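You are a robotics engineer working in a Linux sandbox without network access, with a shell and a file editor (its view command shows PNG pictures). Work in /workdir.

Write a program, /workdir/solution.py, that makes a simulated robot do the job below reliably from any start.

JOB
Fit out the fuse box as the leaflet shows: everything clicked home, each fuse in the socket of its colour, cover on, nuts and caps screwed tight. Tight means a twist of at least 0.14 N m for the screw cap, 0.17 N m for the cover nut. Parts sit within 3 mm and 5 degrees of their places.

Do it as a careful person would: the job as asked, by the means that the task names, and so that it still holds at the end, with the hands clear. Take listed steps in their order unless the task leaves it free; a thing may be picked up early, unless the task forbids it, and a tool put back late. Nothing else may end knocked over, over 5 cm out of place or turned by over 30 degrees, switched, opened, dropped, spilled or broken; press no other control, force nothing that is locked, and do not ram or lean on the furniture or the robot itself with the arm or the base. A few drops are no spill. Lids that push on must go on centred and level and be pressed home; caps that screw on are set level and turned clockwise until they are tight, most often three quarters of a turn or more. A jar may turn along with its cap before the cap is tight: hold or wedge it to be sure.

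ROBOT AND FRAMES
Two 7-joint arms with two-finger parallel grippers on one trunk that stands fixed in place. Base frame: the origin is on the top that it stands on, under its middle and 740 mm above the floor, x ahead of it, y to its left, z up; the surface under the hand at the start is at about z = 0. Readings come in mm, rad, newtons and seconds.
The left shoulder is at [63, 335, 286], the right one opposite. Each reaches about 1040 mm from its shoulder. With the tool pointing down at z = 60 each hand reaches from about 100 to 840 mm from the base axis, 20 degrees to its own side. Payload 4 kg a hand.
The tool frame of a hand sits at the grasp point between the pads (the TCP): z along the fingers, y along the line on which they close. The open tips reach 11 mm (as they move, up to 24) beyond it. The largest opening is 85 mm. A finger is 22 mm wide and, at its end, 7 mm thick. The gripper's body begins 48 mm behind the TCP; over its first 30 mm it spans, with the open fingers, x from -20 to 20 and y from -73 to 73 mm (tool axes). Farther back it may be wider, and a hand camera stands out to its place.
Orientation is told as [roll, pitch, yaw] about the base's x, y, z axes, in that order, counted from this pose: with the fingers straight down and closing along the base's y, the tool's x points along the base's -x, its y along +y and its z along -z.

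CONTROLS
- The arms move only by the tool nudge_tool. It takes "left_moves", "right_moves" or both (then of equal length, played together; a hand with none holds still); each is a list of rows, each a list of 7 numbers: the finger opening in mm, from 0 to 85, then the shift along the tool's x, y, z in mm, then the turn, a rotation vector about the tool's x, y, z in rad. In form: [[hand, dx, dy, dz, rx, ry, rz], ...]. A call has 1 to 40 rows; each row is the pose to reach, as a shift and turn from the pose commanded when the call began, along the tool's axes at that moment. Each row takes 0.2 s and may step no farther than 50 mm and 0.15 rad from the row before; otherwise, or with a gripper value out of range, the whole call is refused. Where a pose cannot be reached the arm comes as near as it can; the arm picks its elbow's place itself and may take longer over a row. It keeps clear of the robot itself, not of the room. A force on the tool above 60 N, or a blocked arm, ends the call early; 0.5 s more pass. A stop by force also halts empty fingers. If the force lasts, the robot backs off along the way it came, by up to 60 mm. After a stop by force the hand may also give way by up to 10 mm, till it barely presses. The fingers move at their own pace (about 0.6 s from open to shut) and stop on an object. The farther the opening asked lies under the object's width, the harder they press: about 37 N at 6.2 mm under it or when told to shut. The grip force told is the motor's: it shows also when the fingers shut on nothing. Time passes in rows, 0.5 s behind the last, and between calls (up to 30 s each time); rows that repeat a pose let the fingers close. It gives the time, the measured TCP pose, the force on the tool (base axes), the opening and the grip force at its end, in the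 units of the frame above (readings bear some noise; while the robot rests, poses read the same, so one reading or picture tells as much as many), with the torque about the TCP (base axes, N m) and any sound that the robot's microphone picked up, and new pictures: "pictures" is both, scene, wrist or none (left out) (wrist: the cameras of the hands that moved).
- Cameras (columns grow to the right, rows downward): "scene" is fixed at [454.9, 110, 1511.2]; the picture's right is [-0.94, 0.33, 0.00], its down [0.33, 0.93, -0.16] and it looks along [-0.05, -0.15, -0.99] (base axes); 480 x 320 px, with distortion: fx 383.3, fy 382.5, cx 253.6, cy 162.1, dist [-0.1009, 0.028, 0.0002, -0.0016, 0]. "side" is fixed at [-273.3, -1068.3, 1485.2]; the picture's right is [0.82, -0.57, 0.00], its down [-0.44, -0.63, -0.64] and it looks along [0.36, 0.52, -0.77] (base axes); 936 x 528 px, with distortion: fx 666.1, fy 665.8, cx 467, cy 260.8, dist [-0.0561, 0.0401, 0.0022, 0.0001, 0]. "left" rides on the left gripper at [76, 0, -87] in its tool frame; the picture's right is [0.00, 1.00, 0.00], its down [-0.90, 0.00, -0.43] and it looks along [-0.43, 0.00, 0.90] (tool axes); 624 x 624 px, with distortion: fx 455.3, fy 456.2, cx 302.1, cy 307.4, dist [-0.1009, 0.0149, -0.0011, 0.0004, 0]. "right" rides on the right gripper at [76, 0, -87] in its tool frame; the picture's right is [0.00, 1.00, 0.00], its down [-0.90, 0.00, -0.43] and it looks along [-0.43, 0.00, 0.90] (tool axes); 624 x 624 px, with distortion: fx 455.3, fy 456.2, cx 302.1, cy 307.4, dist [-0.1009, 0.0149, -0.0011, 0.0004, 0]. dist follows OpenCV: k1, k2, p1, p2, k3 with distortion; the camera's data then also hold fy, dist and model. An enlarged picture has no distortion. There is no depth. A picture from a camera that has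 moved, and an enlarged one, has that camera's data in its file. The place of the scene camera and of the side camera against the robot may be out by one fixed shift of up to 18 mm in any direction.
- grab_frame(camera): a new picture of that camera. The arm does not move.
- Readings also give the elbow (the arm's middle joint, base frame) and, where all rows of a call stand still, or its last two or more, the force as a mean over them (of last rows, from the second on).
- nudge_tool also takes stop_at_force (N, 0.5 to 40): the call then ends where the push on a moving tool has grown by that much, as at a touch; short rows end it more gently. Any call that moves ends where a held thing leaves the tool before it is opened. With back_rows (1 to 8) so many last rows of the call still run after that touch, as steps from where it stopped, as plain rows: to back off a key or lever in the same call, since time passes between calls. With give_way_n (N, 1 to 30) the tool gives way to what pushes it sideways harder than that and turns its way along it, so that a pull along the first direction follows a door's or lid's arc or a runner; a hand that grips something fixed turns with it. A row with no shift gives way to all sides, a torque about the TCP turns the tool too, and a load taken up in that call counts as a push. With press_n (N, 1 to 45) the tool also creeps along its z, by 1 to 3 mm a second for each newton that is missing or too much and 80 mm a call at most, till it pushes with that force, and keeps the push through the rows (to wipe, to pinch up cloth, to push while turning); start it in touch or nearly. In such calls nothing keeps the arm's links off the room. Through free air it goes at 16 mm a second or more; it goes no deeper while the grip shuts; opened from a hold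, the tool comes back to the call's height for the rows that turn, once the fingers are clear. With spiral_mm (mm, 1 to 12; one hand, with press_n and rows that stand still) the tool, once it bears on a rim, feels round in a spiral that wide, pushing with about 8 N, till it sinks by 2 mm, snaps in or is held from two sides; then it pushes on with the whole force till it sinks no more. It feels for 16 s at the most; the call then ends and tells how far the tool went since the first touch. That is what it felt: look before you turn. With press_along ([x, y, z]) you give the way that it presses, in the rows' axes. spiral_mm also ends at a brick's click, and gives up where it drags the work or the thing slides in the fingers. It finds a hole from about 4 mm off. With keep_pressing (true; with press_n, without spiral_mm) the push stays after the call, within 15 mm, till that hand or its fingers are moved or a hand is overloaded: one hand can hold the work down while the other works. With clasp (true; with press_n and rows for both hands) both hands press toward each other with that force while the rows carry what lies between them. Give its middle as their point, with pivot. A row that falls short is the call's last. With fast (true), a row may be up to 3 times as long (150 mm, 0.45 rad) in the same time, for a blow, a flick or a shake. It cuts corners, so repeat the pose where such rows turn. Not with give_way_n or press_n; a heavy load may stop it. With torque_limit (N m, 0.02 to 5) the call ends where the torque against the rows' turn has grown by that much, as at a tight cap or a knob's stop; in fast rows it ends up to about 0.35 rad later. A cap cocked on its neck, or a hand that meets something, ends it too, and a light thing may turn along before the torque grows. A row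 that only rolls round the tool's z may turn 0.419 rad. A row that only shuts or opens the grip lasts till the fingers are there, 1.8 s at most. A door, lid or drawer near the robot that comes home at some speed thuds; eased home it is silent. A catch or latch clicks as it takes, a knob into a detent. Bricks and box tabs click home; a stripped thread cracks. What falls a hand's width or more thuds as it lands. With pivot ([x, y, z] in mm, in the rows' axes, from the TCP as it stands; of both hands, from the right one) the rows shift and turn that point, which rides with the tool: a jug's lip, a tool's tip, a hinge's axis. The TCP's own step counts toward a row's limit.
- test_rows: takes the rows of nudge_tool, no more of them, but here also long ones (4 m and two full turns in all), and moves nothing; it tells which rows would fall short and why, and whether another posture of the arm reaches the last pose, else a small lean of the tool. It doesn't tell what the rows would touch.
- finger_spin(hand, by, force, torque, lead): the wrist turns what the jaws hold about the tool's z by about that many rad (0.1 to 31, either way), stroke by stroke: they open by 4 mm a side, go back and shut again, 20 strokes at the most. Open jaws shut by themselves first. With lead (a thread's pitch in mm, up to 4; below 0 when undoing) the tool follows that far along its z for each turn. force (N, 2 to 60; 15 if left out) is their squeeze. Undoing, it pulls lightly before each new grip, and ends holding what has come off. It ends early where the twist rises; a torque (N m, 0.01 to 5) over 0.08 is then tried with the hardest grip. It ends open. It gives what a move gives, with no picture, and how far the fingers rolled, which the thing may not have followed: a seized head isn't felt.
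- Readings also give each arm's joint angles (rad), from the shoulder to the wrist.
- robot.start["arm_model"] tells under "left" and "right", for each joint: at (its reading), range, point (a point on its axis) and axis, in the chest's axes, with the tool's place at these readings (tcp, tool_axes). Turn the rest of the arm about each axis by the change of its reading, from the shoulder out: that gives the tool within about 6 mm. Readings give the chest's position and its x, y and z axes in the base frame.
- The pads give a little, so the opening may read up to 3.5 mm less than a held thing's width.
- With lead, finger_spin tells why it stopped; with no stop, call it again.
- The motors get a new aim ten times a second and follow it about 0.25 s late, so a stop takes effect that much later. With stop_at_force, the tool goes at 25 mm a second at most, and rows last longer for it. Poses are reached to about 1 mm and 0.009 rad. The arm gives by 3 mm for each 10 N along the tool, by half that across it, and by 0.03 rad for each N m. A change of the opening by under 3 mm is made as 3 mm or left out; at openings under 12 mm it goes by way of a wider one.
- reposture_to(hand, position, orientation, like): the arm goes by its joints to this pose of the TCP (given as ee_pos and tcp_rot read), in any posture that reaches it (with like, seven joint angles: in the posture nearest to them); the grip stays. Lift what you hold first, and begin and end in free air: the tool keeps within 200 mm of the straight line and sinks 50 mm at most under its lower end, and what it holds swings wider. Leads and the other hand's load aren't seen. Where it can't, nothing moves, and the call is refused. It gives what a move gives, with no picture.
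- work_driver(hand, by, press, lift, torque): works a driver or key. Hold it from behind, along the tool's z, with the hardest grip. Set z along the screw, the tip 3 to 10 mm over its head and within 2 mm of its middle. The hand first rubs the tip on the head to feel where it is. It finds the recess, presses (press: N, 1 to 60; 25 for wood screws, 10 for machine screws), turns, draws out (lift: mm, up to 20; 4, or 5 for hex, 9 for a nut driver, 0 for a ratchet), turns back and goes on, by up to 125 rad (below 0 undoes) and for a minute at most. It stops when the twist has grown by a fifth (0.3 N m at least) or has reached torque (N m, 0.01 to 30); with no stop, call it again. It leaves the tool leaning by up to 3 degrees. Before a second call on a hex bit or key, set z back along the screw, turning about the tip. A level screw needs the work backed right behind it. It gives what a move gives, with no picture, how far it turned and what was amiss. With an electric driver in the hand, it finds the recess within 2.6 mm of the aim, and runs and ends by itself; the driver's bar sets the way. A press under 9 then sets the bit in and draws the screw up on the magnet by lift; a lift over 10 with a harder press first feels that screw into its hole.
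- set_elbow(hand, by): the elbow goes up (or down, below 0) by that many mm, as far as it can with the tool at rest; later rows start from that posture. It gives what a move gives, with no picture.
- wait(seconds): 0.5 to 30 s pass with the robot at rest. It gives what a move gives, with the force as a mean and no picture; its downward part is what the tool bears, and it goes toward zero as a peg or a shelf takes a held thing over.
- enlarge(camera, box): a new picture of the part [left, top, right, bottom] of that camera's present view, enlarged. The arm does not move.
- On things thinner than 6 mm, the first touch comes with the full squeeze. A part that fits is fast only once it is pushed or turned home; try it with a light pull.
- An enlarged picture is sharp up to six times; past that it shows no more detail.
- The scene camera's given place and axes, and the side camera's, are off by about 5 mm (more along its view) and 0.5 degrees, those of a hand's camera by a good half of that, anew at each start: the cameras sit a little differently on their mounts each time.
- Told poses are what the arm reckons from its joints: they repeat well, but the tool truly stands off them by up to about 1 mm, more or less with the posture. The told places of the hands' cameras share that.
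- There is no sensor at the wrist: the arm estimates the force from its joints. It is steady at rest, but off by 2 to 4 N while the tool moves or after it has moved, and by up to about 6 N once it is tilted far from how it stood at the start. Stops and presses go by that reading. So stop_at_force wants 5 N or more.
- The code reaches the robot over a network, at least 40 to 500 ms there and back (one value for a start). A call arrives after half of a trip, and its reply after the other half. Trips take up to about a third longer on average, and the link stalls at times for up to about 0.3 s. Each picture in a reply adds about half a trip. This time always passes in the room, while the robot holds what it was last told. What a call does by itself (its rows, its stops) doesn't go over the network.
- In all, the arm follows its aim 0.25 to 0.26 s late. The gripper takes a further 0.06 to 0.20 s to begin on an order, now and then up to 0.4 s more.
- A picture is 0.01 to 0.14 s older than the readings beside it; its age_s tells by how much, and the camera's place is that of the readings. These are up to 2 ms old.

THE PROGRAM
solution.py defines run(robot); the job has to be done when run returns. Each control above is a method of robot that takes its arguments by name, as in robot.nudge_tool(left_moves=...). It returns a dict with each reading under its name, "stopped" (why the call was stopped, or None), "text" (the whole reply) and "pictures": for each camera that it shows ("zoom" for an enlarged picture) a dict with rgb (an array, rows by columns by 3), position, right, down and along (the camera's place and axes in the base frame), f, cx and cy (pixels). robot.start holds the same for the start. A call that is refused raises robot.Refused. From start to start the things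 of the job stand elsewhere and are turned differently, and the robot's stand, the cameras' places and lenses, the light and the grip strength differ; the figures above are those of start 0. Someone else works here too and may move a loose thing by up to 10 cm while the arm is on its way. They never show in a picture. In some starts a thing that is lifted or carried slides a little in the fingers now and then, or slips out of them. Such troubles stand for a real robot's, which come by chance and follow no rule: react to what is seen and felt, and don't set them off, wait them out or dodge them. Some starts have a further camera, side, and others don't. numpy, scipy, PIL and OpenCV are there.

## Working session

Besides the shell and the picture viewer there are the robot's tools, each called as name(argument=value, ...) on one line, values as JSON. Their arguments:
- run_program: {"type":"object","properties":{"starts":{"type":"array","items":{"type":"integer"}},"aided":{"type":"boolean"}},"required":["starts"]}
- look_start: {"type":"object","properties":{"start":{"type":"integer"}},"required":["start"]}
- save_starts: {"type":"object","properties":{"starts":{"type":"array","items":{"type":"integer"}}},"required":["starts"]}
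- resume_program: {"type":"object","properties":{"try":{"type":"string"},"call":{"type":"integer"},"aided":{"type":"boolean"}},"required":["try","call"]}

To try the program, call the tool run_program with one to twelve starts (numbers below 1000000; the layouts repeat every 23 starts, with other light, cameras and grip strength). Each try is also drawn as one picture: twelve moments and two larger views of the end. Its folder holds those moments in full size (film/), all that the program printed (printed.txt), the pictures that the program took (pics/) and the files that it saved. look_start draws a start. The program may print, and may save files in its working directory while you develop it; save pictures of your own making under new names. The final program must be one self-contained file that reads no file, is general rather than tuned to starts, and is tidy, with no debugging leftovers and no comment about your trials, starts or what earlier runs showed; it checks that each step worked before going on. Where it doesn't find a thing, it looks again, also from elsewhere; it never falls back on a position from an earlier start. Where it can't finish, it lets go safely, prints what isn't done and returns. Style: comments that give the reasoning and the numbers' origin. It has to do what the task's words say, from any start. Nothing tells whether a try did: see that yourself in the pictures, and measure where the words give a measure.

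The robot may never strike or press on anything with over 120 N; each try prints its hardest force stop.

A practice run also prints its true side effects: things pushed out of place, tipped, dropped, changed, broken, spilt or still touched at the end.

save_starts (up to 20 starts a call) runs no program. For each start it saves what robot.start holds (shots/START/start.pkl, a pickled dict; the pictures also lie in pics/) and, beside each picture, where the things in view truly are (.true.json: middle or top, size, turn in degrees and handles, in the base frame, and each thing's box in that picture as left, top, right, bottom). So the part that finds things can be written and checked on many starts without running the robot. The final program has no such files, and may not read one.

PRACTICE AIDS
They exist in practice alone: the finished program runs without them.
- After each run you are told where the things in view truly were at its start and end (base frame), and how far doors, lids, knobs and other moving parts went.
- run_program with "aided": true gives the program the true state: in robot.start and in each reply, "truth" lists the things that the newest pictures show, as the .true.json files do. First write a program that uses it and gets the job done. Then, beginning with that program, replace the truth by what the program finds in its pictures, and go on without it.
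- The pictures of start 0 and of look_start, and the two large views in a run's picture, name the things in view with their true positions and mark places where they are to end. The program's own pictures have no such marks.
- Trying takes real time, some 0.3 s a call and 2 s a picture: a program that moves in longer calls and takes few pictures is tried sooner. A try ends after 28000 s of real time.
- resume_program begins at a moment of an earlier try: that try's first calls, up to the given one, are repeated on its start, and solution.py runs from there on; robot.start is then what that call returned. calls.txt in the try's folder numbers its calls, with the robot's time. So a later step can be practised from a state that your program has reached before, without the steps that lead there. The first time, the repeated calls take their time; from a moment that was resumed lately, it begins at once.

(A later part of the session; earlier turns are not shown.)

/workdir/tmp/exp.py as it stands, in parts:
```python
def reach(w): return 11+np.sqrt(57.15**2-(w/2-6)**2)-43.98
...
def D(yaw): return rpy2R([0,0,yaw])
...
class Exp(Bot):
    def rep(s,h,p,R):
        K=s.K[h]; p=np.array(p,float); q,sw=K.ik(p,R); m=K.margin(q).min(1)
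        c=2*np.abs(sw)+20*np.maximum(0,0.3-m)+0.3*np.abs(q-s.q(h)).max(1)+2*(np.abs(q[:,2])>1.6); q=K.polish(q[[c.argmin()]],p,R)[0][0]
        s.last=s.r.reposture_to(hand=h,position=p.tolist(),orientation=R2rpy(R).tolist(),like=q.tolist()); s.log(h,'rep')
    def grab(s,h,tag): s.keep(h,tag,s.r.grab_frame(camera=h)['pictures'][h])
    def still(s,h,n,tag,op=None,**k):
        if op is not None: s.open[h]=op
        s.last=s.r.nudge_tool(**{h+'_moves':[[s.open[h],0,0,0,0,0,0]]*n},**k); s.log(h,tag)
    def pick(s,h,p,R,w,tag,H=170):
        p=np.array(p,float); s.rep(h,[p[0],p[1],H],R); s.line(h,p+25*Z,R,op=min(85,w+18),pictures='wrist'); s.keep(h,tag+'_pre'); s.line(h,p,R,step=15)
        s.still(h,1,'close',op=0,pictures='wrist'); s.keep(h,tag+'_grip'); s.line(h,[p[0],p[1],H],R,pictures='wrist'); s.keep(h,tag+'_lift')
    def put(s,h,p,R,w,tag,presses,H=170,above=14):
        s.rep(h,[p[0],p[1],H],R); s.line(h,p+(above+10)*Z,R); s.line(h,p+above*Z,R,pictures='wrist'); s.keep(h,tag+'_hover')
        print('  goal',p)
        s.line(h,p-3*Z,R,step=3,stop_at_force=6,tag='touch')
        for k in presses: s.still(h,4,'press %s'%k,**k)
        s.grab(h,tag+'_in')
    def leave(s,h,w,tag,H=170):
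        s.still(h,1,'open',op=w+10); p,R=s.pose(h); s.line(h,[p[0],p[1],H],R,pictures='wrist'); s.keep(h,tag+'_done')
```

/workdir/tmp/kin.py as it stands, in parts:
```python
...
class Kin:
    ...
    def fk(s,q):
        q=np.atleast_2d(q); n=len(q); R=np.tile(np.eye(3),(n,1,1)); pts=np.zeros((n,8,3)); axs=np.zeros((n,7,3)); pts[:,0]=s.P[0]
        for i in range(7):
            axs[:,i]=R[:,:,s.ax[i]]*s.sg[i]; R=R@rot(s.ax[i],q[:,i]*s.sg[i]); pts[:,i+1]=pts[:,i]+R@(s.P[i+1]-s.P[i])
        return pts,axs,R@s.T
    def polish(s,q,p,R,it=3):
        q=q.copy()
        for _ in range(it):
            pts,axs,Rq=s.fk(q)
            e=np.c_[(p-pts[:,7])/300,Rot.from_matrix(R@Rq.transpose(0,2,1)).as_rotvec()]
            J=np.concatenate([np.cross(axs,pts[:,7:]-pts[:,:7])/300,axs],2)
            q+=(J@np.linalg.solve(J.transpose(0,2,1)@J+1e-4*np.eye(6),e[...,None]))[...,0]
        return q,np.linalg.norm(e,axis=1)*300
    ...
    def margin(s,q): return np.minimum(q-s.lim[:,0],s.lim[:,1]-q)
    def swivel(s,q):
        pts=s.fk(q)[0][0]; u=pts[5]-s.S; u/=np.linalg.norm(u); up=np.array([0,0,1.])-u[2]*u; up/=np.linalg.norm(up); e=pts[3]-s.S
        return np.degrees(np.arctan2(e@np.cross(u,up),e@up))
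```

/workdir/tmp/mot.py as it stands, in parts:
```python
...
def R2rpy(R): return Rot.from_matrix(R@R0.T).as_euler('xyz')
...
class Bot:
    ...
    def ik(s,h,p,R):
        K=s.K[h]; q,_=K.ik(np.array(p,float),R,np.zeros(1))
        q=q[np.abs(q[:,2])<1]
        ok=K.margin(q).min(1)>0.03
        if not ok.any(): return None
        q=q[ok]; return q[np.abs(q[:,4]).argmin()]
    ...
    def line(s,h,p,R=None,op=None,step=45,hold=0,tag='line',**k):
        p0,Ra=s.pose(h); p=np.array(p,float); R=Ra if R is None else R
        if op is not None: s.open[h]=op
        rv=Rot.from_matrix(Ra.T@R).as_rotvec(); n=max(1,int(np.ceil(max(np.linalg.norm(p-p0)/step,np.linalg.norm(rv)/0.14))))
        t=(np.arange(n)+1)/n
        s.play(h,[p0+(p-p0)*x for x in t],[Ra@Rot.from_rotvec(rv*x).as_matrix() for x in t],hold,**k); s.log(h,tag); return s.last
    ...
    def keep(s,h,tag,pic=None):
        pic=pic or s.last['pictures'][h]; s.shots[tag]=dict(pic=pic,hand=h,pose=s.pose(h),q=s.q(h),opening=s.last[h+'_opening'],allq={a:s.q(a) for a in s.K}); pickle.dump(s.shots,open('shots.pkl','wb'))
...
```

```bash
cd /workdir && cat tmp/pl.sh; tmp/pl.sh 010_start0 170 | sed -e "s/{'stops so far.*//" | head -100
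```

```text
#!/bin/bash
sed -e 's/stopped in row \([0-9]*\) ([a-z]* hand): the force on the tool changed by as much as was asked[^{]*/TOUCH row \1 /' -e "s/'stopped in row[^}]*//" runs/$1/printed.txt | cut -c1-${2:-230}
3.6/3 rep r [380.2, -480.4, 300.2] [0.002, -0.002, 0.798] F [-1.0, 0.5, 0.2] op 85.2 0.1 sw 1  
0.08617943874274085 left -1 -1.0
11.5/10 rep l [207.1, -58.6, 169.7] [-0.002, -0.782, 1.869] F [2.5, -3.1, 0.0] op 85.2 0.0 sw -1  
12.8/13 line l [207.1, -59.0, 47.5] [0.002, -0.794, 1.868] F [2.3, -2.9, 0.4] op 82.5 0.1 sw -1  
13.9/14 line l [207.3, -59.4, 20.8] [-0.002, -0.78, 1.869] F [5.1, -2.0, 1.4] op 82.5 0.1 sw -1  
15.7/17 close l [207.4, -59.4, 21.5] [-0.002, -0.778, 1.869] F [4.8, -1.8, 1.9] op 63.9 36.9 sw -1  
17.4/20 line l [208.1, -58.3, 170.6] [0.002, -0.791, 1.867] F [0.5, -4.5, -0.5] op 63.9 36.4 sw -2  
26.4/32 rep l [209.5, -59.0, 169.5] [-0.002, 0.784, 0.867] F [0.3, -2.5, 0.3] op 63.9 36.9 sw -2  
27.9/36 line l [209.6, -57.8, 32.7] [0.0, 0.785, 0.865] F [1.9, -0.5, 0.1] op 63.9 36.7 sw -6  
[209.68 -58.58  21.97]
30.2/39 line l [210.0, -58.9, 22.4] [0.002, 0.785, 0.865] F [2.4, 0.1, 1.3] op 63.9 37.1 sw -7 TOUCH row 7 {}
31.3/40 open l [209.9, -58.9, 22.4] [0.002, 0.785, 0.865] F [1.9, 0.1, 0.4] op 81.9 0.0 sw -7  
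32.8/43 line l [209.1, -58.1, 161.9] [-0.002, 0.784, 0.866] F [1.8, -3.2, 0.7] op 81.9 0.0 sw -3  
39.2/48 rep l [200.0, -70.7, 169.6] [-0.002, 0.001, -2.271] F [0.7, -0.5, 0.1] op 81.9 0.1 sw -22  
40.5/51 line l [199.6, -69.2, 58.5] [0.0, 0.0, -2.276] F [0.4, -2.8, 0.7] op 32.0 0.1 sw -23  
42.2/53 line l [200.9, -69.8, 49.8] [0.002, 0.002, -2.278] F [-2.0, 7.9, 40.7] op 31.6 11.7 sw -23  
43.7/56 close l [200.8, -75.5, 50.5] [0.007, -0.003, -2.281] F [-1.2, -2.5, 2.0] op 0.0 29.7 sw -23 stopped in row 1 (left hand): the force on the tool passed its limit a
45.1/58 line l [200.0, -69.5, 170.3] [0.004, 0.002, -2.272] F [1.2, -3.0, 0.2] op 0.0 29.8 sw -23  
55.6/68 rep l [324.6, -137.7, 169.8] [0.003, -0.005, 3.14] F [-2.3, -2.4, 0.1] op 0.0 29.7 sw -1  
56.9/70 line l [325.4, -138.4, 73.8] [-0.005, 0.005, 3.14] F [-0.8, -2.1, 0.9] op 0.0 30.4 sw -1  
57.8/72 line l [323.9, -137.6, 62.5] [0.005, 0.002, -3.135] F [0.8, 0.6, 0.9] op 0.0 30.1 sw -1  
  goal [ 324.5  -138.1    49.16]
59.7/74 touch l [324.6, -138.3, 46.6] [-0.007, -0.004, 3.14] F [0.4, -2.2, 1.4] op 0.0 29.9 sw -1  
61.2/76 press {'press_n': 8} l [324.8, -138.5, 39.9] [-0.005, 0.0, 3.14] F [2.6, -0.6, 2.9] op 0.0 30.1 sw -1  
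62.7/77 press {'press_n': 14} l [324.9, -138.4, 39.9] [-0.004, 0.0, 3.14] F [-0.4, 3.8, 13.5] op 0.0 29.4 sw -1  
64.2/79 press {'press_n': 20} l [324.8, -138.4, 39.9] [-0.002, 0.0, 3.14] F [-1.3, 5.8, 18.9] op 0.0 29.3 sw -1  
65.6/81 press {'press_n': 30} l [324.8, -138.4, 39.8] [0.002, 0.0, 3.14] F [-3.4, 9.5, 29.0] op 0.0 29.3 sw -1  
68.8/85 open l [324.6, -137.9, 39.3] [0.005, -0.002, 3.142] F [0.6, 0.2, -1.0] op 22.8 0.0 sw -1  
70.7/88 line l [324.3, -139.5, 154.7] [-0.002, -0.002, 3.142] F [0.1, -1.6, 0.8] op 24.5 0.1 sw -1  
76.3/92 rep l [379.9, 300.5, 300.0] [0.004, -0.002, 2.501] F [0.4, -2.0, -0.6] op 24.5 0.1 sw -1  
87.1/102 rep r [325.1, -406.5, 200.5] [0.002, 0.002, -1.836] F [0.3, -0.1, 1.7] op 85.2 0.0 sw 1  
88.4/105 line r [324.4, -405.6, 93.8] [-0.007, 0.002, -1.827] F [-0.9, -0.9, 2.5] op 63.2 0.0 sw 1  
89.6/106 line r [324.9, -405.6, 70.3] [0.007, -0.003, -1.836] F [-1.6, -0.2, 1.5] op 63.2 0.0 sw 1  
91.4/109 close r [324.9, -405.7, 70.6] [0.007, -0.003, -1.836] F [-1.5, -0.2, 1.6] op 45.2 36.8 sw 1  
92.8/112 line r [325.6, -406.6, 199.3] [0.0, -0.004, -1.836] F [-1.3, 0.5, 0.0] op 45.2 36.3 sw 1  
96.7/118 rep r [324.3, 23.0, 199.8] [0.004, 0.0, -1.574] F [-1.2, -0.7, 0.0] op 44.9 36.4 sw 2  
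97.8/119 line r [324.2, 22.6, 117.2] [-0.007, -0.002, -1.565] F [-1.3, 0.3, 0.1] op 44.9 36.7 sw 3  
98.8/123 line r [325.1, 22.5, 107.0] [0.005, 0.003, -1.574] F [-1.2, -0.1, 1.5] op 44.9 36.5 sw 3  
  goal [324.5   22.72  86.74]
101.0/126 touch r [324.7, 23.4, 93.8] [0.002, -0.002, -1.573] F [-0.6, 0.1, 1.8] op 44.9 36.6 sw 2 TOUCH row 7 
102.5/128 press {'press_n': 10} r [324.7, 23.2, 93.6] [0.002, 0.0, -1.573] F [-1.2, -0.3, 9.5] op 44.9 37.1 sw 2  
103.9/130 press {'press_n': 20} r [324.9, 24.0, 92.5] [0.002, -0.003, -1.573] F [-2.7, -1.4, 17.7] op 44.9 36.6 sw 2  {'heard': 'snap', 'stops so far': '1, the hardest at
105.4/132 press {'press_n': 30} r [324.9, 23.9, 92.5] [0.002, 0.0, -1.573] F [-4.4, -5.3, 28.4] op 44.9 36.9 sw 2  
106.9/134 press {'press_n': 40} r [324.8, 24.5, 88.0] [0.003, 0.005, -1.571] F [-5.0, -4.8, 32.8] op 44.9 36.5 sw 2  
109.1/138 open r [324.7, 24.5, 87.9] [0.003, 0.005, -1.571] F [-0.7, -0.2, 1.7] op 55.3 0.0 sw 2  
110.4/140 line r [324.7, 22.6, 184.0] [0.002, 0.0, -1.571] F [-0.6, 0.0, 0.6] op 55.3 0.1 sw 2  
114.1/144 rep r [340.3, -336.3, 200.3] [0.002, -0.002, -1.571] F [-0.9, 0.4, 0.8] op 55.3 0.2 sw 1  
115.4/146 line r [340.4, -335.6, 84.7] [-0.002, -0.002, -1.57] F [-1.6, -0.2, 0.2] op 39.3 0.0 sw 0  
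116.7/148 line r [341.6, -335.6, 60.0] [0.0, 0.007, -1.571] F [-0.1, -0.3, 1.1] op 39.3 0.0 sw 1  
117.8/150 close r [341.6, -335.8, 60.0] [0.002, 0.007, -1.571] F [0.0, -0.6, 1.3] op 20.7 36.7 sw 1  
119.1/154 line r [340.8, -336.1, 173.8] [0.0, 0.002, -1.571] F [-1.0, 0.3, 0.9] op 0.0 26.1 sw 1 stopped in row 4 (right hand): the held thing left the tool; the commande
122.3/157 rep r [440.3, -5.6, 199.6] [-0.002, -0.002, -1.571] F [-0.4, 0.3, 1.0] op 0.0 26.9 sw 3  
123.3/158 line r [441.1, -6.8, 150.3] [-0.002, 0.0, -1.571] F [0.1, 0.3, 1.8] op 0.0 27.0 sw 2  
124.2/162 line r [440.0, -5.4, 140.1] [0.0, 0.0, -1.571] F [-0.8, 0.2, 2.5] op 0.0 27.5 sw 2  
  goal [440.5   -6.1   97.99]
128.2/166 touch r [440.8, -6.2, 94.3] [-0.002, 0.0, -1.571] F [-1.1, -0.1, 1.1] op 0.0 27.1 sw 2  
129.7/167 press {'press_n': 20} r [440.8, -6.0, 82.4] [0.002, 0.003, -1.571] F [-4.5, -3.2, 14.6] op 0.0 26.7 sw 3  
136.1/176 open r [441.1, -6.0, 83.9] [0.0, 0.007, -1.571] F [-1.1, -0.6, 3.8] op 10.9 0.0 sw 3  
137.7/179 line r [445.9, -1.1, 93.9] [-0.019, -0.005, -1.576] F [1.5, 3.6, 15.4] op 33.2 2.2 sw 4 stopped in row 3 (right hand): the arm was blocked (hand on something ou
140.9/183 rep r [379.5, -399.9, 250.2] [0.0, 0.0, -2.499] F [-0.8, -0.3, 2.4] op 31.3 0.1 sw 1  
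144.1/185 rep l [390.2, 267.5, 199.9] [0.0, -0.002, 1.571] F [-0.8, -1.6, 0.5] op 24.5 0.0 sw -2  
145.4/188 line l [389.6, 266.1, 103.8] [0.002, -0.002, 1.571] F [-0.1, -1.6, 0.0] op 32.5 0.2 sw -2  
146.6/190 line l [390.4, 266.8, 79.4] [0.0, -0.002, 1.571] F [-1.1, 0.1, 3.4] op 32.5 0.0 sw -2  
147.7/192 close l [389.7, 267.2, 79.2] [0.003, 0.005, 1.571] F [-0.2, 0.5, 2.3] op 0.0 26.7 sw -2  
149.1/195 line l [389.8, 266.4, 201.1] [-0.009, 0.002, 1.571] F [-0.1, -1.5, -0.6] op 0.0 26.5 sw -2  
152.0/198 rep l [384.2, -35.1, 199.7] [-0.002, 0.002, 1.573] F [0.0, -1.1, -0.6] op 0.0 26.8 sw -2  
152.8/199 line l [384.5, -34.8, 181.3] [0.0, 0.0, 1.573] F [0.5, -1.5, 0.1] op 0.0 26.7 sw -2  
153.7/202 line l [384.6, -35.0, 171.4] [0.0, 0.0, 1.564] F [-0.9, -2.9, 2.5] op 0.0 26.7 sw -2  
  goal [384.5  -35.1   95.16]
159.9/208 touch l [384.7, -35.4, 91.9] [0.002, 0.0, 1.572] F [0.0, -1.7, -1.3] op 0.0 26.5 sw -3  
161.4/210 press {'press_n': 10} l [384.5, -35.6, 73.6] [0.002, 0.0, 1.572] F [-0.3, -2.2, 1.5] op 0.0 27.3 sw -3  
162.9/212 press {'press_n': 20} l [383.8, -35.4, 54.3] [0.002, 0.0, 1.572] F [0.1, -2.9, 0.5] op 0.0 27.3 sw -3  
164.3/214 press {'press_n': 30} l [384.7, -35.2, 46.4] [-0.002, 0.0, 1.573] F [-5.6, 3.4, 28.4] op 0.0 26.7 sw -3  
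166.4/218 open l [384.6, -34.9, 46.6] [0.002, -0.002, 1.573] F [-1.5, -2.6, 0.8] op 24.0 0.1 sw -3  
168.1/221 line l [384.2, -35.4, 206.5] [0.0, 0.0, 1.573] F [0.4, -2.0, 1.0] op 24.0 0.0 sw -4  
170.3/223 rep l [198.6, 15.5, 200.5] [0.0, 0.0, 1.573] F [2.0, -1.9, -0.3] op 24.0 0.1 sw -2  
171.8/226 line l [199.4, 16.7, 52.0] [0.002, -0.004, 1.573] F [-0.8, -1.6, 1.3] op 42.0 0.0 sw -2  
173.1/227 line l [198.6, 15.3, 28.0] [-0.005, 0.0, 1.564] F [-1.9, -3.1, 0.5] op 42.0 0.1 sw -2  
174.4/230 close l [199.3, 16.0, 28.3] [-0.004, 0.007, 1.564] F [-1.4, -2.8, -0.5] op 24.8 37.2 sw -2  
176.0/234 line l [198.5, 15.1, 200.0] [-0.002, -0.002, 1.57] F [0.0, -1.2, 0.0] op 24.5 36.8 sw -2  
178.2/238 rep l [393.2, 74.6, 200.0] [0.003, 0.0, 2.402] F [0.1, -2.0, 0.7] op 24.5 36.6 sw -1  
179.2/240 line l [392.3, 75.8, 128.9] [0.0, 0.004, 2.4] F [0.0, -4.3, -0.2] op 24.5 37.1 sw -2  
180.1/242 line l [392.4, 74.5, 118.7] [-0.005, -0.007, 2.4] F [-1.0, -2.4, 0.7] op 24.5 36.9 sw -1  
  goal [392.5   74.9   96.85]
182.4/245 touch l [392.0, 74.6, 106.0] [0.004, -0.004, 2.4] F [-1.2, -2.3, 1.2] op 24.5 36.5 sw -2 TOUCH row 7 
183.8/248 press {'press_n': 8} l [392.3, 74.4, 105.8] [0.004, -0.002, 2.4] F [-2.8, -0.8, 9.3] op 24.5 36.7 sw -2  
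206.7/272 spin l [391.0, 73.5, 103.0] [0.008, 0.0, 1.88] F [0.2, -2.8, 2.2] op 0.0 30.2 sw -8 the grip shut on nothing 
209.1/276 spin l [391.0, 73.5, 103.0] [0.008, 0.0, 1.88] F [0.2, -2.9, 2.2] op 0.0 29.5 sw -8 the jaws are shut, and hold nothing 
time_s: 209.1
left_ee_pos: [391.0, 73.5, 103.0]
left_tcp_rot: [0.008, 0.0, 1.88]
left_force: [0.2, -2.9, 2.2]
left_mean force: [0.2, -2.86, 2.2]
left_wrist_torque: [0.4, 0.12, -0.09]
left_opening: 0.0
left_finger_force: 29.5
left_joint angles: [0.497, 0.545, -0.22, 1.885, 0.159, 0.733, 0.457]
left_elbow: [252.9, 231.0, 646.0]
right_ee_pos: [379.9, -399.7, 250.3]
right_tcp_rot: [0.0, 0.0, -2.497]
```

View /workdir/runs/010_start0/film.png

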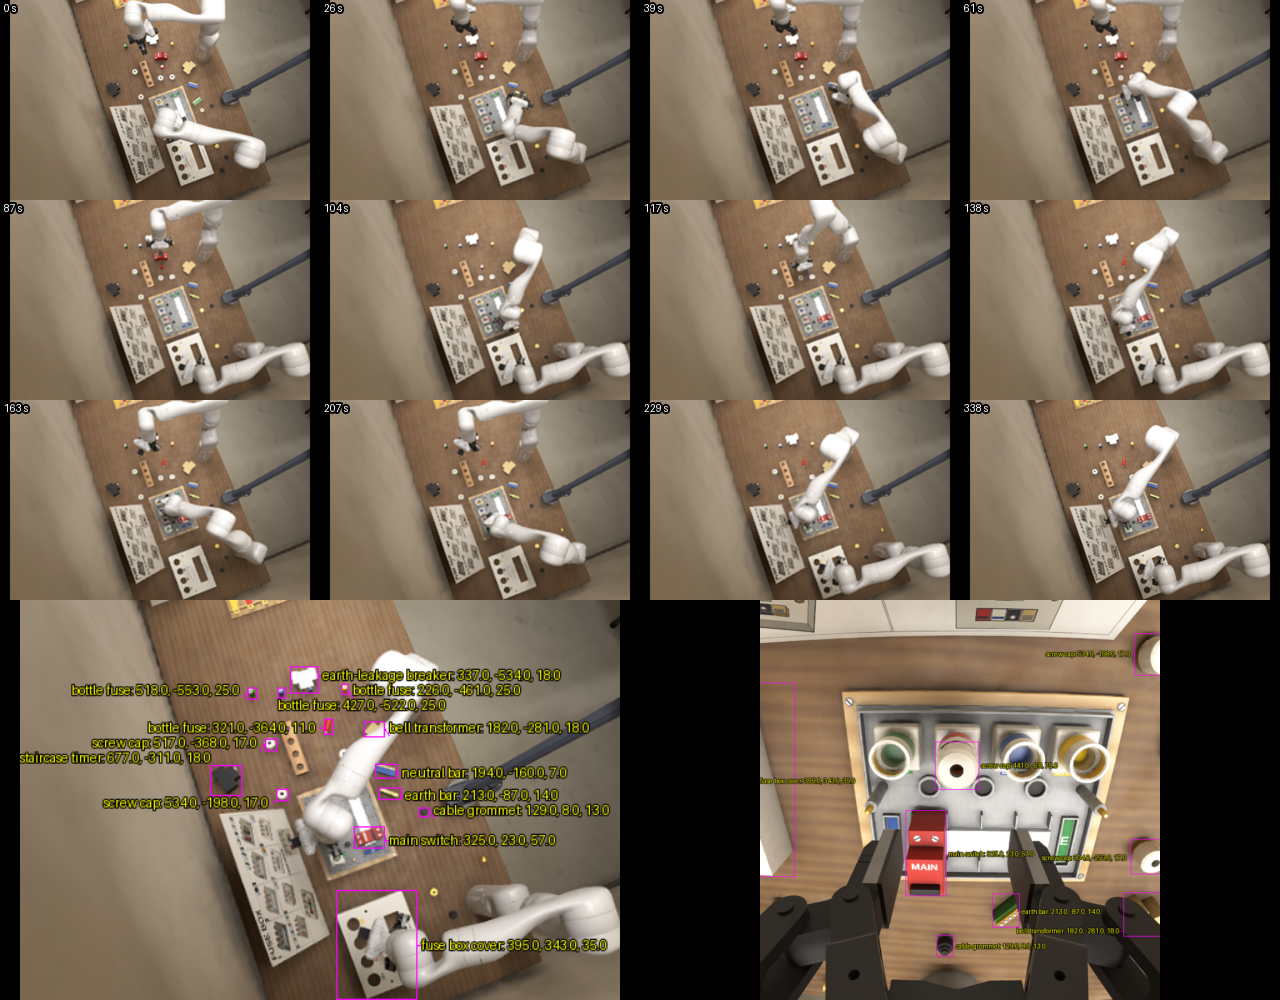

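```bash
cd /workdir && cat tmp/show.py; python3 -c "
import pickle;print(list(pickle.load(open('runs/010_start0/shots.pkl','rb'))))"; python3 tmp/show.py tmp/m.png 4 400 010_start0:bar_pre,bar_grip,bar_lift,bar_turned,bar_stood,bar2_pre,bar2_grip,bar2_lift,main_hover,main_in,main_done,fuse_grip
```

```text
import sys, pickle, cv2, numpy as np
# show.py out ncols size run:tag,tag ...
out=sys.argv[1]; nc=int(sys.argv[2]); sz=int(sys.argv[3]); ims=[]
for a in sys.argv[4:]:
    run,_,tags=a.partition(':'); S=pickle.load(open(f'runs/{run}/shots.pkl','rb'))
    for t in (tags.split(',') if tags else S):
        im=S[t]['pic']['rgb'][:,:,::-1]; im=cv2.resize(im,(sz,sz*im.shape[0]//im.shape[1]),interpolation=cv2.INTER_AREA)
        c=np.zeros((sz,sz,3),np.uint8); c[:im.shape[0]]=im; cv2.putText(c,f'{run} {t}',(4,14),0,0.5,(0,255,255),1); ims.append(c)
while len(ims)%nc: ims.append(np.zeros_like(ims[0]))
cv2.imwrite(out,np.vstack([np.hstack(ims[i:i+nc]) for i in range(0,len(ims),nc)]))
['bar_pre', 'bar_grip', 'bar_lift', 'bar_turned', 'bar_stood', 'bar2_pre', 'bar2_grip', 'bar2_lift', 'bar2_hover', 'bar2_in', 'bar2_done', 'main_pre', 'main_grip', 'main_lift', 'main_hover', 'main_in', 'main_done', 'fuse_pre', 'fuse_grip', 'fuse_lift', 'fuse_hover', 'fuse_in', 'fuse_done', 'cover_pre', 'cover_grip', 'cover_lift', 'cover_hover', 'cover_in', 'cover_done', 'nut_pre', 'nut_grip', 'nut_lift', 'nut_hover', 'nut_in', 'nut_spin0', 'nut_spin1', 'nut_done', 'cap_pre', 'cap_grip', 'cap_lift', 'cap_hover', 'cap_in', 'cap_spin0', 'cap_spin1', 'cap_done']
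```

View /workdir/tmp/m.png

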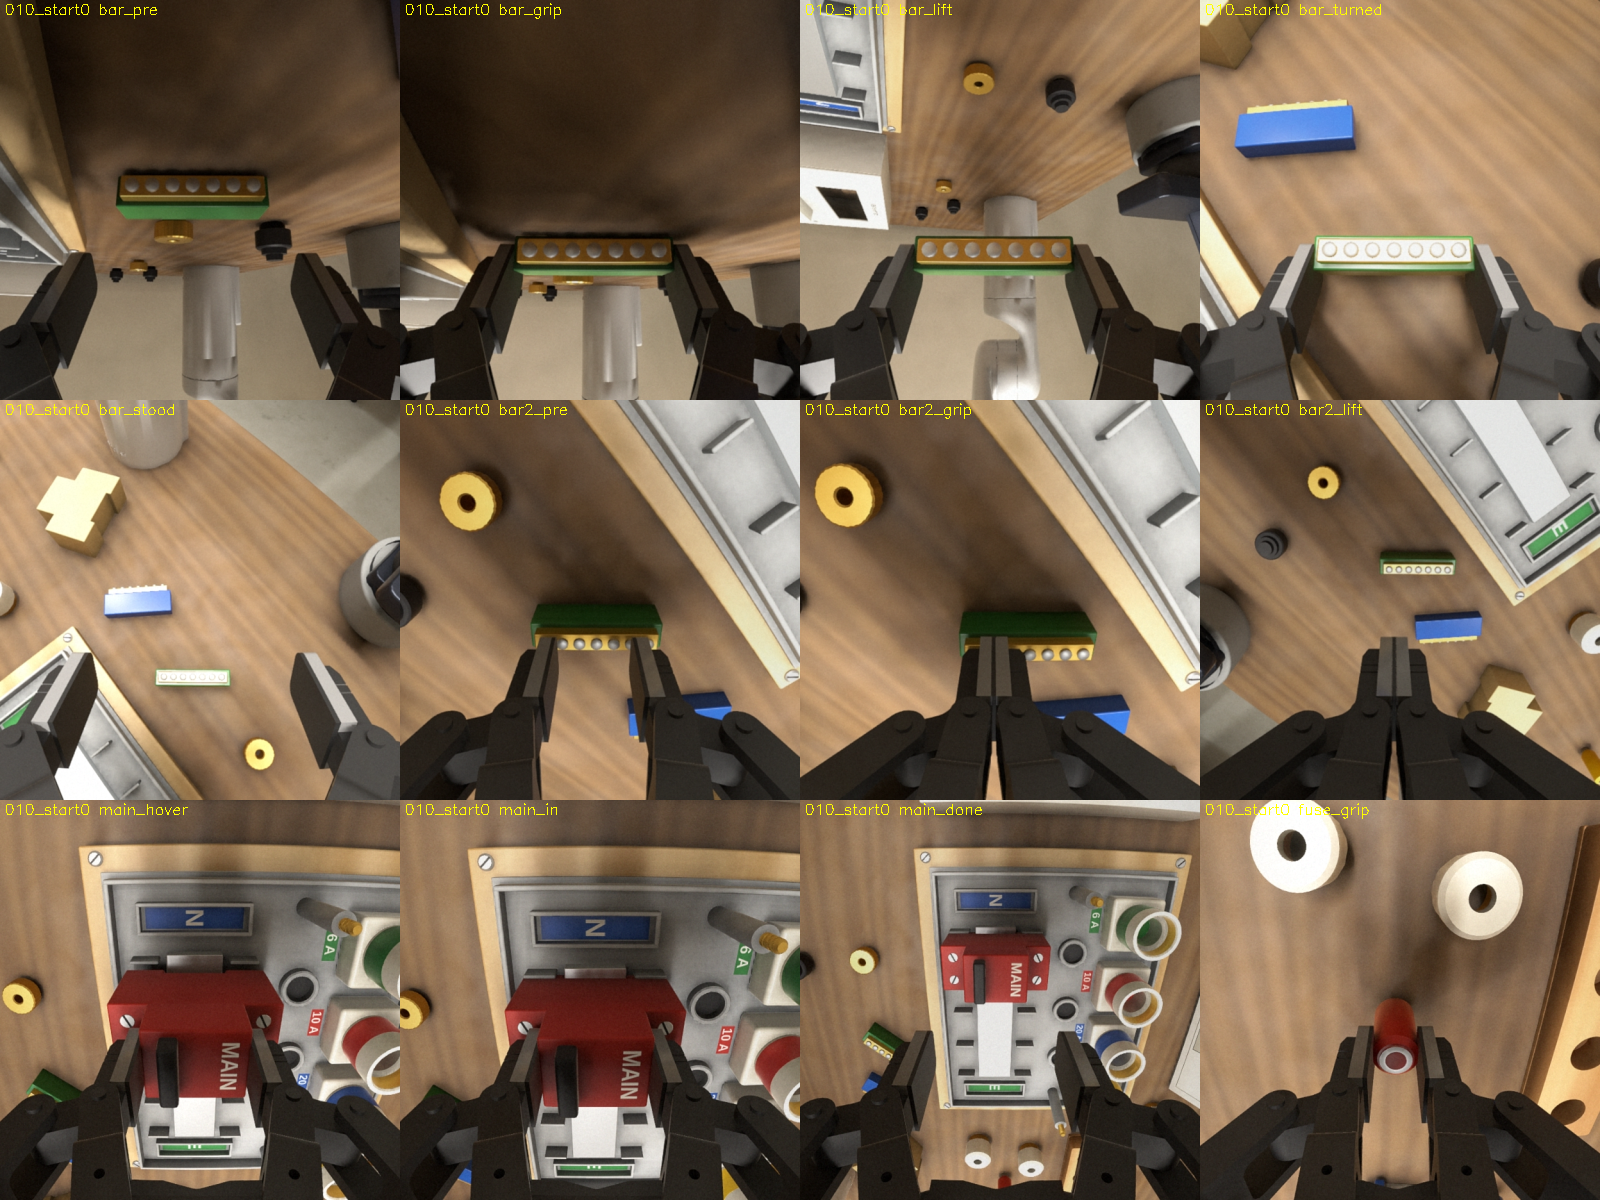

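```bash
cd /workdir && python3 tmp/show.py tmp/m.png 4 400 010_start0:cover_pre,nut_grip,nut_hover,nut_in,nut_spin0,nut_done,cap_grip,cap_hover,cap_in,cap_spin0,cap_spin1,cap_done; grep -n "spin" runs/010_start0/calls.txt; sed -n 100,130p runs/010_start0/printed.txt | cut -c1-200
```

```text
85:85 206.7 s finger_spin
87:87 209.1 s finger_spin
103:103 298.2 s finger_spin
105:105 335.0 s finger_spin
right_tcp_rot: [0.0, 0.0, -2.497]
right_force: [-0.7, -0.8, 2.4]
right_mean force: [-0.66, -0.63, 2.45]
right_wrist_torque: [-0.1, -0.4, 0.11]
right_opening: 31.3
right_finger_force: 0.0
right_joint angles: [-0.182, 0.113, 0.042, 1.934, -0.005, 1.094, 0.869]
right_elbow: [106.0, -344.1, 704.1]
chest position: [0.1, 0.1, 285.9]
chest axes: [[1.0, 0.0, 0.0], [0.0, 1.0, 0.0], [0.0, 0.0, 1.0]]
stops so far: 2, the hardest at 60 N
fingers rolled: 0.0
strokes: 0
stopped: the jaws are shut, and hold nothing
210.7/279 open l [391.0, 73.5, 102.9] [0.008, 0.0, 1.88] F [0.1, -2.6, 2.1] op 49.6 0.1 sw -8  {'stops so far': '2, the hardest at 60 N'}
212.0/281 line l [390.5, 73.4, 200.9] [0.005, 0.002, 1.88] F [0.5, -1.6, 0.8] op 49.6 0.0 sw -8  {'stops so far': '2, the hardest at 60 N'}
213.9/282 rep l [379.6, 300.7, 300.4] [0.002, 0.002, 2.496] F [0.5, -3.0, -1.2] op 50.0 0.2 sw -1  {'stops so far': '2, the hardest at 60 N'}
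217.8/285 rep r [374.7, -270.9, 200.1] [0.0, 0.0, 3.14] F [-0.6, -0.1, 1.6] op 31.3 0.2 sw 2  {'stops so far': '2, the hardest at 60 N'}
220.0/288 line r [376.0, -271.5, 65.1] [0.0, 0.002, 3.14] F [-0.7, 0.5, 2.0] op 52.4 0.1 sw 2  {'stops so far': '2, the hardest at 60 N'}
221.2/289 line r [374.4, -270.6, 38.7] [0.0, 0.0, 3.14] F [-0.5, 0.8, 1.8] op 52.0 0.1 sw 2  {'stops so far': '2, the hardest at 60 N'}
224.0/292 close r [374.4, -270.5, 39.0] [0.002, 0.0, -3.136] F [-0.7, 1.1, 4.4] op 33.7 35.7 sw 2  {'stops so far': '2, the hardest at 60 N'}
225.6/296 line r [374.5, -271.5, 199.4] [-0.002, 0.0, 3.138] F [-0.4, 0.2, 0.9] op 33.7 37.2 sw 2  {'stops so far': '2, the hardest at 60 N'}
228.2/299 rep r [440.6, -5.8, 199.8] [-0.002, -0.002, 3.138] F [-1.0, 0.3, 0.1] op 33.7 36.4 sw 2  {'stops so far': '2, the hardest at 60 N'}
229.3/300 line r [440.6, -6.3, 145.3] [0.003, 0.005, -3.136] F [-0.7, 0.8, 1.6] op 33.7 36.8 sw 2  {'stops so far': '2, the hardest at 60 N'}
230.2/304 line r [440.4, -6.3, 135.2] [0.0, -0.003, 3.138] F [-0.4, 0.1, 0.4] op 33.7 36.6 sw 2  {'stops so far': '2, the hardest at 60 N'}
  goal [440.5  -6.1 103.1]
233.3/309 touch r [440.7, -6.0, 110.0] [0.002, -0.003, 3.138] F [0.3, 0.9, 2.3] op 33.7 36.5 sw 2 stopped in row 11 (right hand): the force on the tool changed by as much as was asked; the commanded p
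234.7/311 press {'press_n': 8} r [440.7, -6.0, 110.0] [0.002, -0.002, 3.138] F [-1.5, -0.5, 9.1] op 33.7 36.1 sw 2  {'stops so far': '2, the hardest at 60 N'}
298.2/372 spin r [441.1, -6.0, 104.8] [0.007, -0.011, 0.346] F [-1.5, 1.4, 0.6] op 50.0 0.0 sw -28  {'stops so far': '2, the hardest at 60 N', 'fingers rolled': 15.359, 'strokes': 6}
335.0/407 spin r [441.2, -6.4, 103.5] [-0.009, 0.011, -3.135] F [-1.1, 0.2, 1.3] op 49.1 0.1 sw 1 the twist at the wrist rose to the torque asked for {'stops so far': '2, the hardest at 60 N', 'finger
336.2/410 open r [441.2, -6.4, 103.4] [-0.009, 0.011, -3.135] F [-1.1, 0.4, 1.2] op 49.1 0.1 sw 1  {'stops so far': '2, the hardest at 60 N'}
```

View /workdir/tmp/m.png

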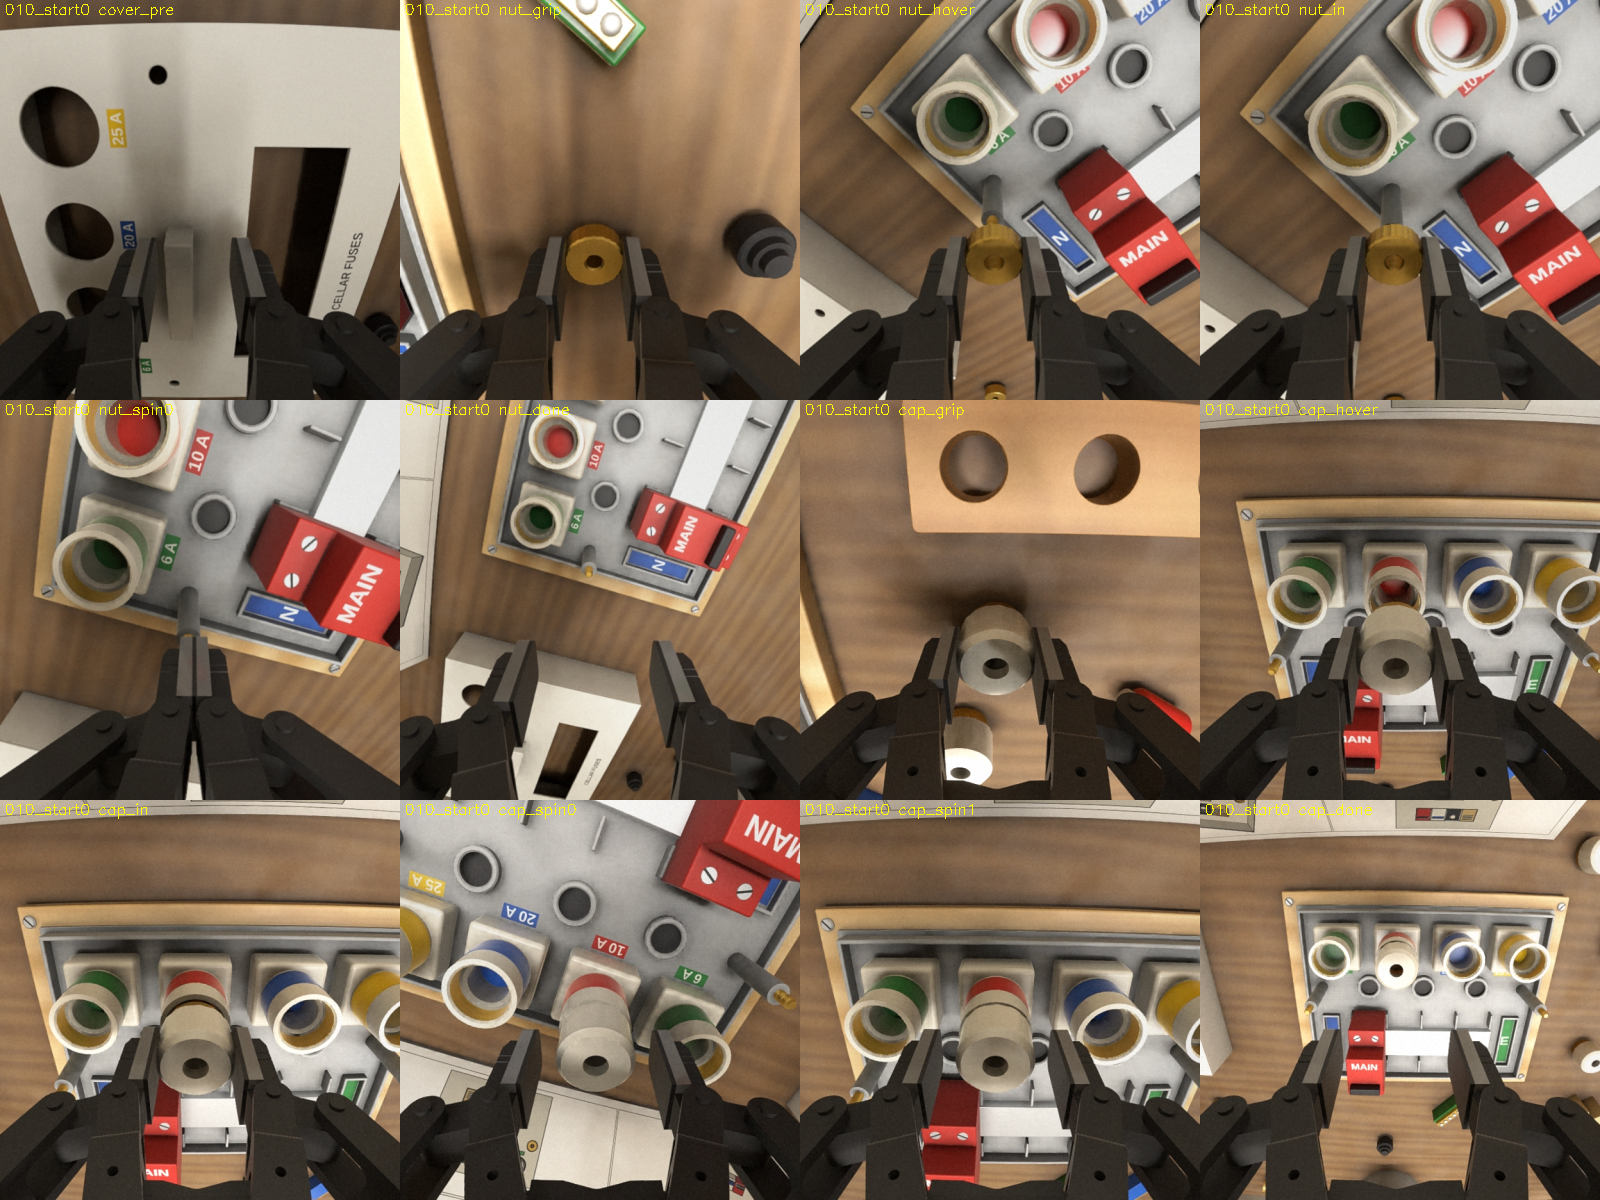

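```bash
cd /workdir && python3 -c "
import pickle,numpy as np
s=pickle.load(open('shots/0/start.pkl','rb'))
for h in('left','right'): print(s['arm_model'][h]['range'])
print(s.keys())
"; cat shots/0/pics/000_left.true.json | head -c 1500; ls runs/010_start0/film; sed -n 80,110p runs/010_start0/calls.txt
```

```text
[[-3.05433, 3.05433], [-2.19911, 2.19911], [-3.05433, 3.05433], [0.03491, 2.53073], [-3.05433, 3.05433], [-2.04204, 2.04204], [-3.05433, 3.05433]]
[[-3.05433, 3.05433], [-2.19911, 2.19911], [-3.05433, 3.05433], [0.03491, 2.53073], [-3.05433, 3.05433], [-2.04204, 2.04204], [-3.05433, 3.05433]]
dict_keys(['stopped', 'text', 'time_s', 'left_ee_pos', 'left_tcp_rot', 'left_force', 'left_wrist_torque', 'left_opening', 'left_finger_force', 'left_joint angles', 'left_elbow', 'right_ee_pos', 'right_tcp_rot', 'right_force', 'right_wrist_torque', 'right_opening', 'right_finger_force', 'right_joint angles', 'right_elbow', 'chest position', 'chest axes', 'pictures', 'arm_model'])
{"time_s": 0.0, "things": [{"name": "bottle fuse", "centre": [518.0, -553.0, 25.0], "size": [21.0, 21.0, 50.0], "yaw": -115.0, "tilt": 0, "foot_top_z": [0.0, 50.0]}, {"name": "bottle fuse", "centre": [341.0, -336.0, 25.0], "size": [21.0, 21.0, 50.0], "yaw": 7.0, "tilt": 0, "foot_top_z": [0.0, 50.0]}, {"name": "bottle fuse", "centre": [427.0, -522.0, 25.0], "size": [21.0, 21.0, 50.0], "yaw": 135.0, "tilt": 0, "foot_top_z": [0.0, 50.0]}, {"name": "bottle fuse", "centre": [226.0, -461.0, 25.0], "size": [21.0, 21.0, 50.0], "yaw": 143.0, "tilt": 0, "foot_top_z": [0.0, 50.0]}, {"name": "fuse box cover", "centre": [380.0, 267.0, 35.0], "size": [261.0, 211.0, 70.0], "yaw": -90.0, "tilt": 0, "foot_top_z": [0.0, 70.0], "box": [375, -35, 643, 224]}, {"name": "screw cap", "centre": [534.0, -198.0, 17.0], "size":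 [34.0, 34.0, 34.0], "yaw": 4.0, "tilt": 0, "foot_top_z": [0.0, 34.0], "box": [43, 239, 84, 276]}, {"name": "screw cap", "centre": [304.0, -253.0, 17.0], "size": [34.0, 34.0, 34.0], "yaw": 141.0, "tilt": 0, "foot_top_z": [0.0, 34.0], "box": [-28, 1, -10, 39]}, {"name": "screw cap", "centre": [375.0, -271.0, 17.0], "size": [34.0, 34.0, 34.0], "yaw": 158.0, "tilt": 0, "foot_top_z": [0.0, 34.0], "box": [-34, 82, -12, 120]}, {"name": "screw cap", "centre": [517.0, -368.0, 17.0], "size": [34.0, 34.0, 34.0], "yaw": -155.0, "tilt": 0, "foot_top_z": [0.0, 34.0]}, {"name": "main switch", "centre": [325.0, -406.0, 38.0], "size": [36.0, 82.0, 76.0], "yaw": -105.0, "tilt": 0, "foot_top_z": [000_0s.png
01_26s.png
02_39s.png
03_61s.png
04_87s.png
05_104s.png
06_117s.png
07_138s.png
08_163s.png
09_207s.png
10_229s.png
11_338s.png
80 179.2 s nudge_tool
81 180.1 s nudge_tool
82 182.4 s nudge_tool
83 183.8 s nudge_tool
84 184.0 s grab_frame
85 206.7 s finger_spin
86 206.8 s grab_frame
87 209.1 s finger_spin
88 209.3 s grab_frame
89 210.7 s nudge_tool
90 212.0 s nudge_tool
91 213.9 s reposture_to
92 217.8 s reposture_to
93 220.0 s nudge_tool
94 221.2 s nudge_tool
95 224.0 s nudge_tool
96 225.6 s nudge_tool
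97 228.2 s reposture_to
98 229.3 s nudge_tool
99 230.2 s nudge_tool
100 233.3 s nudge_tool
101 234.7 s nudge_tool
102 234.9 s grab_frame
103 298.2 s finger_spin
104 298.3 s grab_frame
105 335.0 s finger_spin
106 335.1 s grab_frame
107 336.2 s nudge_tool
108 337.4 s nudge_tool
```

```bash
cd /workdir && cat > tmp/e3.py <<'EOF'
def B(X,Y,z): return np.array([374.5+Y,-35.1-X,z])
def best(b,h,p,R):
    q,sw=b.K[h].ik(p,R,np.radians([-20,0,20.]))
    return b.K[h].margin(q).min(1).max() if len(q) else -9
def barplan(b):
    t=np.radians(-73); u=np.array([np.cos(t),np.sin(t),0]); c=np.array([205,-51,7.])-13.7*u; out=[]
    Q=Rot.from_rotvec(np.cross(u,Z)*np.pi/2).as_matrix()
    for h in b.K:
      for al in(45,):
        for fl in(1,-1):
            a=np.radians(al); zt=-u*np.cos(a)-Z*np.sin(a); xt=fl*(Z*np.cos(a)-u*np.sin(a)); R=np.c_[xt,np.cross(zt,xt),zt]
            p=c+9.3*u+2.3*Z-reach(64)*zt
            for dy in np.arange(-3,3.1,.5):
                Y=Rot.from_rotvec([0,0,dy]).as_matrix(); c2=np.array([200,-70,0.]); p2=c2+Y@Q@(p-c); R2=Y@Q@R
                out.append((min(best(b,h,p,R),best(b,h,p+140*Z,R),best(b,h,p2,R2),best(b,h,p2+140*Z,R2))-.05*abs(dy),h,fl,dy,p,R,p2,R2,t+dy))
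    return max(out,key=lambda o:o[0])
def short(b,h,tag):
    L=b.last; print('%.1f'%L['time_s'],tag,L[h+'_ee_pos'],'q7 %.2f'%b.q(h)[6],'yaw',L[h+'_tcp_rot'][2],'F',L[h+'_force'],'T',L[h+'_wrist_torque'],'op',L[h+'_opening'],L[h+'_finger_force'],'sw %.0f'%b.K[h].swivel(b.q(h)),(L['stopped'] or '')[:90],L.get('heard',''))
def roll(b,h,a,step,tag,**k):
    n=int(np.ceil(abs(a)/step)); b.last=b.r.nudge_tool(**{h+'_moves':[[b.open[h],0,0,0,0,0,a*(i+1)/n] for i in range(n)]},**k); short(b,h,tag); return b.last['stopped']
def wound(b,h,p):
    K=b.K[h]; best=None
    for y in np.arange(-np.pi,np.pi,.05):
        q,_=K.ik(p,D(y),np.zeros(1)); q=q[(np.abs(q[:,2])<1)&(np.abs(q[:,4])<1)][0]
        s=K.fk(q)[1][0,6]@D(y)[:,2]
        if best is None or abs(q[6]*s+2.7)<best[0]: best=(abs(q[6]*s+2.7),y)
    return D(best[1])
def screw(b,h,p,w,tag,above):
    R=wound(b,h,p); K=b.K[h]
    q,_=K.ik(p+90*Z,R,np.zeros(1)); q=q[(np.abs(q[:,2])<1)&(np.abs(q[:,4])<1)]; q=K.polish(q[:1],p+90*Z,R)[0][0]
    b.last=b.r.reposture_to(hand=h,position=(p+90*Z).tolist(),orientation=R2rpy(R).tolist(),like=q.tolist()); short(b,h,'rep')
    b.line(h,p+(above+10)*Z,R); b.line(h,p+above*Z,R,hold=2,pictures='wrist'); b.keep(h,tag+'_hover')
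    b.line(h,p-3*Z,R,step=3,stop_at_force=5,tag='touch'); b.still(h,3,'press',press_n=6)
    for s in range(6):
        st=None
        for i in range(4):
            st=roll(b,h,1.35,.41,'roll',press_n=6,torque_limit=.1)
            if st: break
        b.grab(h,tag+'_s%d'%s)
        if st:
            for i in range(14):
                roll(b,h,.06,.06,' fine')
                if b.last.get('heard') or abs(b.last[h+'_wrist_torque'][2])>1.2: break
            break
        b.open[h]=w+8; roll(b,h,1e-3,1,'open'); roll(b,h,-5.4,.41,'back'); b.open[h]=0; roll(b,h,1e-3,1,'close')
        if b.last[h+'_opening']<w-6: break
def truth(b,name):
    T=b.last['truth']; T=T['things'] if isinstance(T,dict) else T
    return [t for t in T if name in t['name']]
def run(robot):
    b=Exp(robot)
    b.rep('right',[380,-480,300],D(0.8))
    m,h,fl,dy,p,R,p2,R2,t=barplan(b)
    b.pick(h,p,R,64,'bar')
    b.rep(h,[p2[0],p2[1],170],R2); b.line(h,p2+10*Z,R2)
    b.line(h,p2-3*Z,R2,step=2,stop_at_force=5); b.still(h,1,'open',op=82); b.line(h,p2+140*Z,R2,pictures='wrist')
    c=truth(b,'earth bar')[0]; print(c)
    b.pick(h,[c['centre'][0],c['centre'][1],9+reach(14)],D(t-np.pi/2),14,'bar2')
    b.put(h,B(103,-50,25+reach(14)),D(np.pi),14,'bar2',[dict(press_n=8),dict(press_n=14),dict(press_n=20),dict(press_n=30)])
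    b.leave(h,14,'bar2')
    b.rep(h,[390,267,260],D(np.pi/2)); b.line(h,[390,267,200],pictures='wrist'); b.line(h,[390,267,120],pictures='wrist'); c=truth(b,'cover')[0]; print(c)
    y=np.radians(c['yaw']+90); b.pick(h,[c['centre'][0]+10*np.cos(y),c['centre'][1]+10*np.sin(y),55+reach(14)],D(np.pi/2+y),14,'cover',H=200)
    b.put(h,B(0,10,55+16+reach(14)),D(np.pi/2),14,'cover',[dict(press_n=10),dict(press_n=20),dict(press_n=30)],H=200,above=76)
    b.leave(h,14,'cover',H=220); print(truth(b,'cover'))
    b.pick(h,[199,16,3+reach(24)],D(np.pi),24,'nut',H=200); print({t['name'] for t in truth(b,'')})
    screw(b,h,B(-110,18,3+69+reach(24)),24.5,'nut',20)
    b.leave(h,30,'nut',H=200)
    b.rep('left',[380,300,300],D(2.5))
    h='right'
    b.pick(h,[226,-461,32+reach(21)],D(np.pi),21,'fuse',H=200)
    if b.last['right_opening']>10:
        b.put(h,B(87,66,32+38+reach(21)),D(np.pi),21,'fuse',[dict(press_n=10),dict(press_n=20)],H=200,above=42)
        b.leave(h,21,'fuse',H=200)
    b.pick(h,[375,-271,16+reach(34)],D(np.pi),34,'cap',H=200)
    screw(b,h,B(87,66,16+64+reach(34)),34,'cap',32)
    b.leave(h,34,'cap',H=220)
EOF
cat tmp/kin.py tmp/mot.py tmp/exp.py tmp/e3.py > solution.py
```

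```text
(no output)
```

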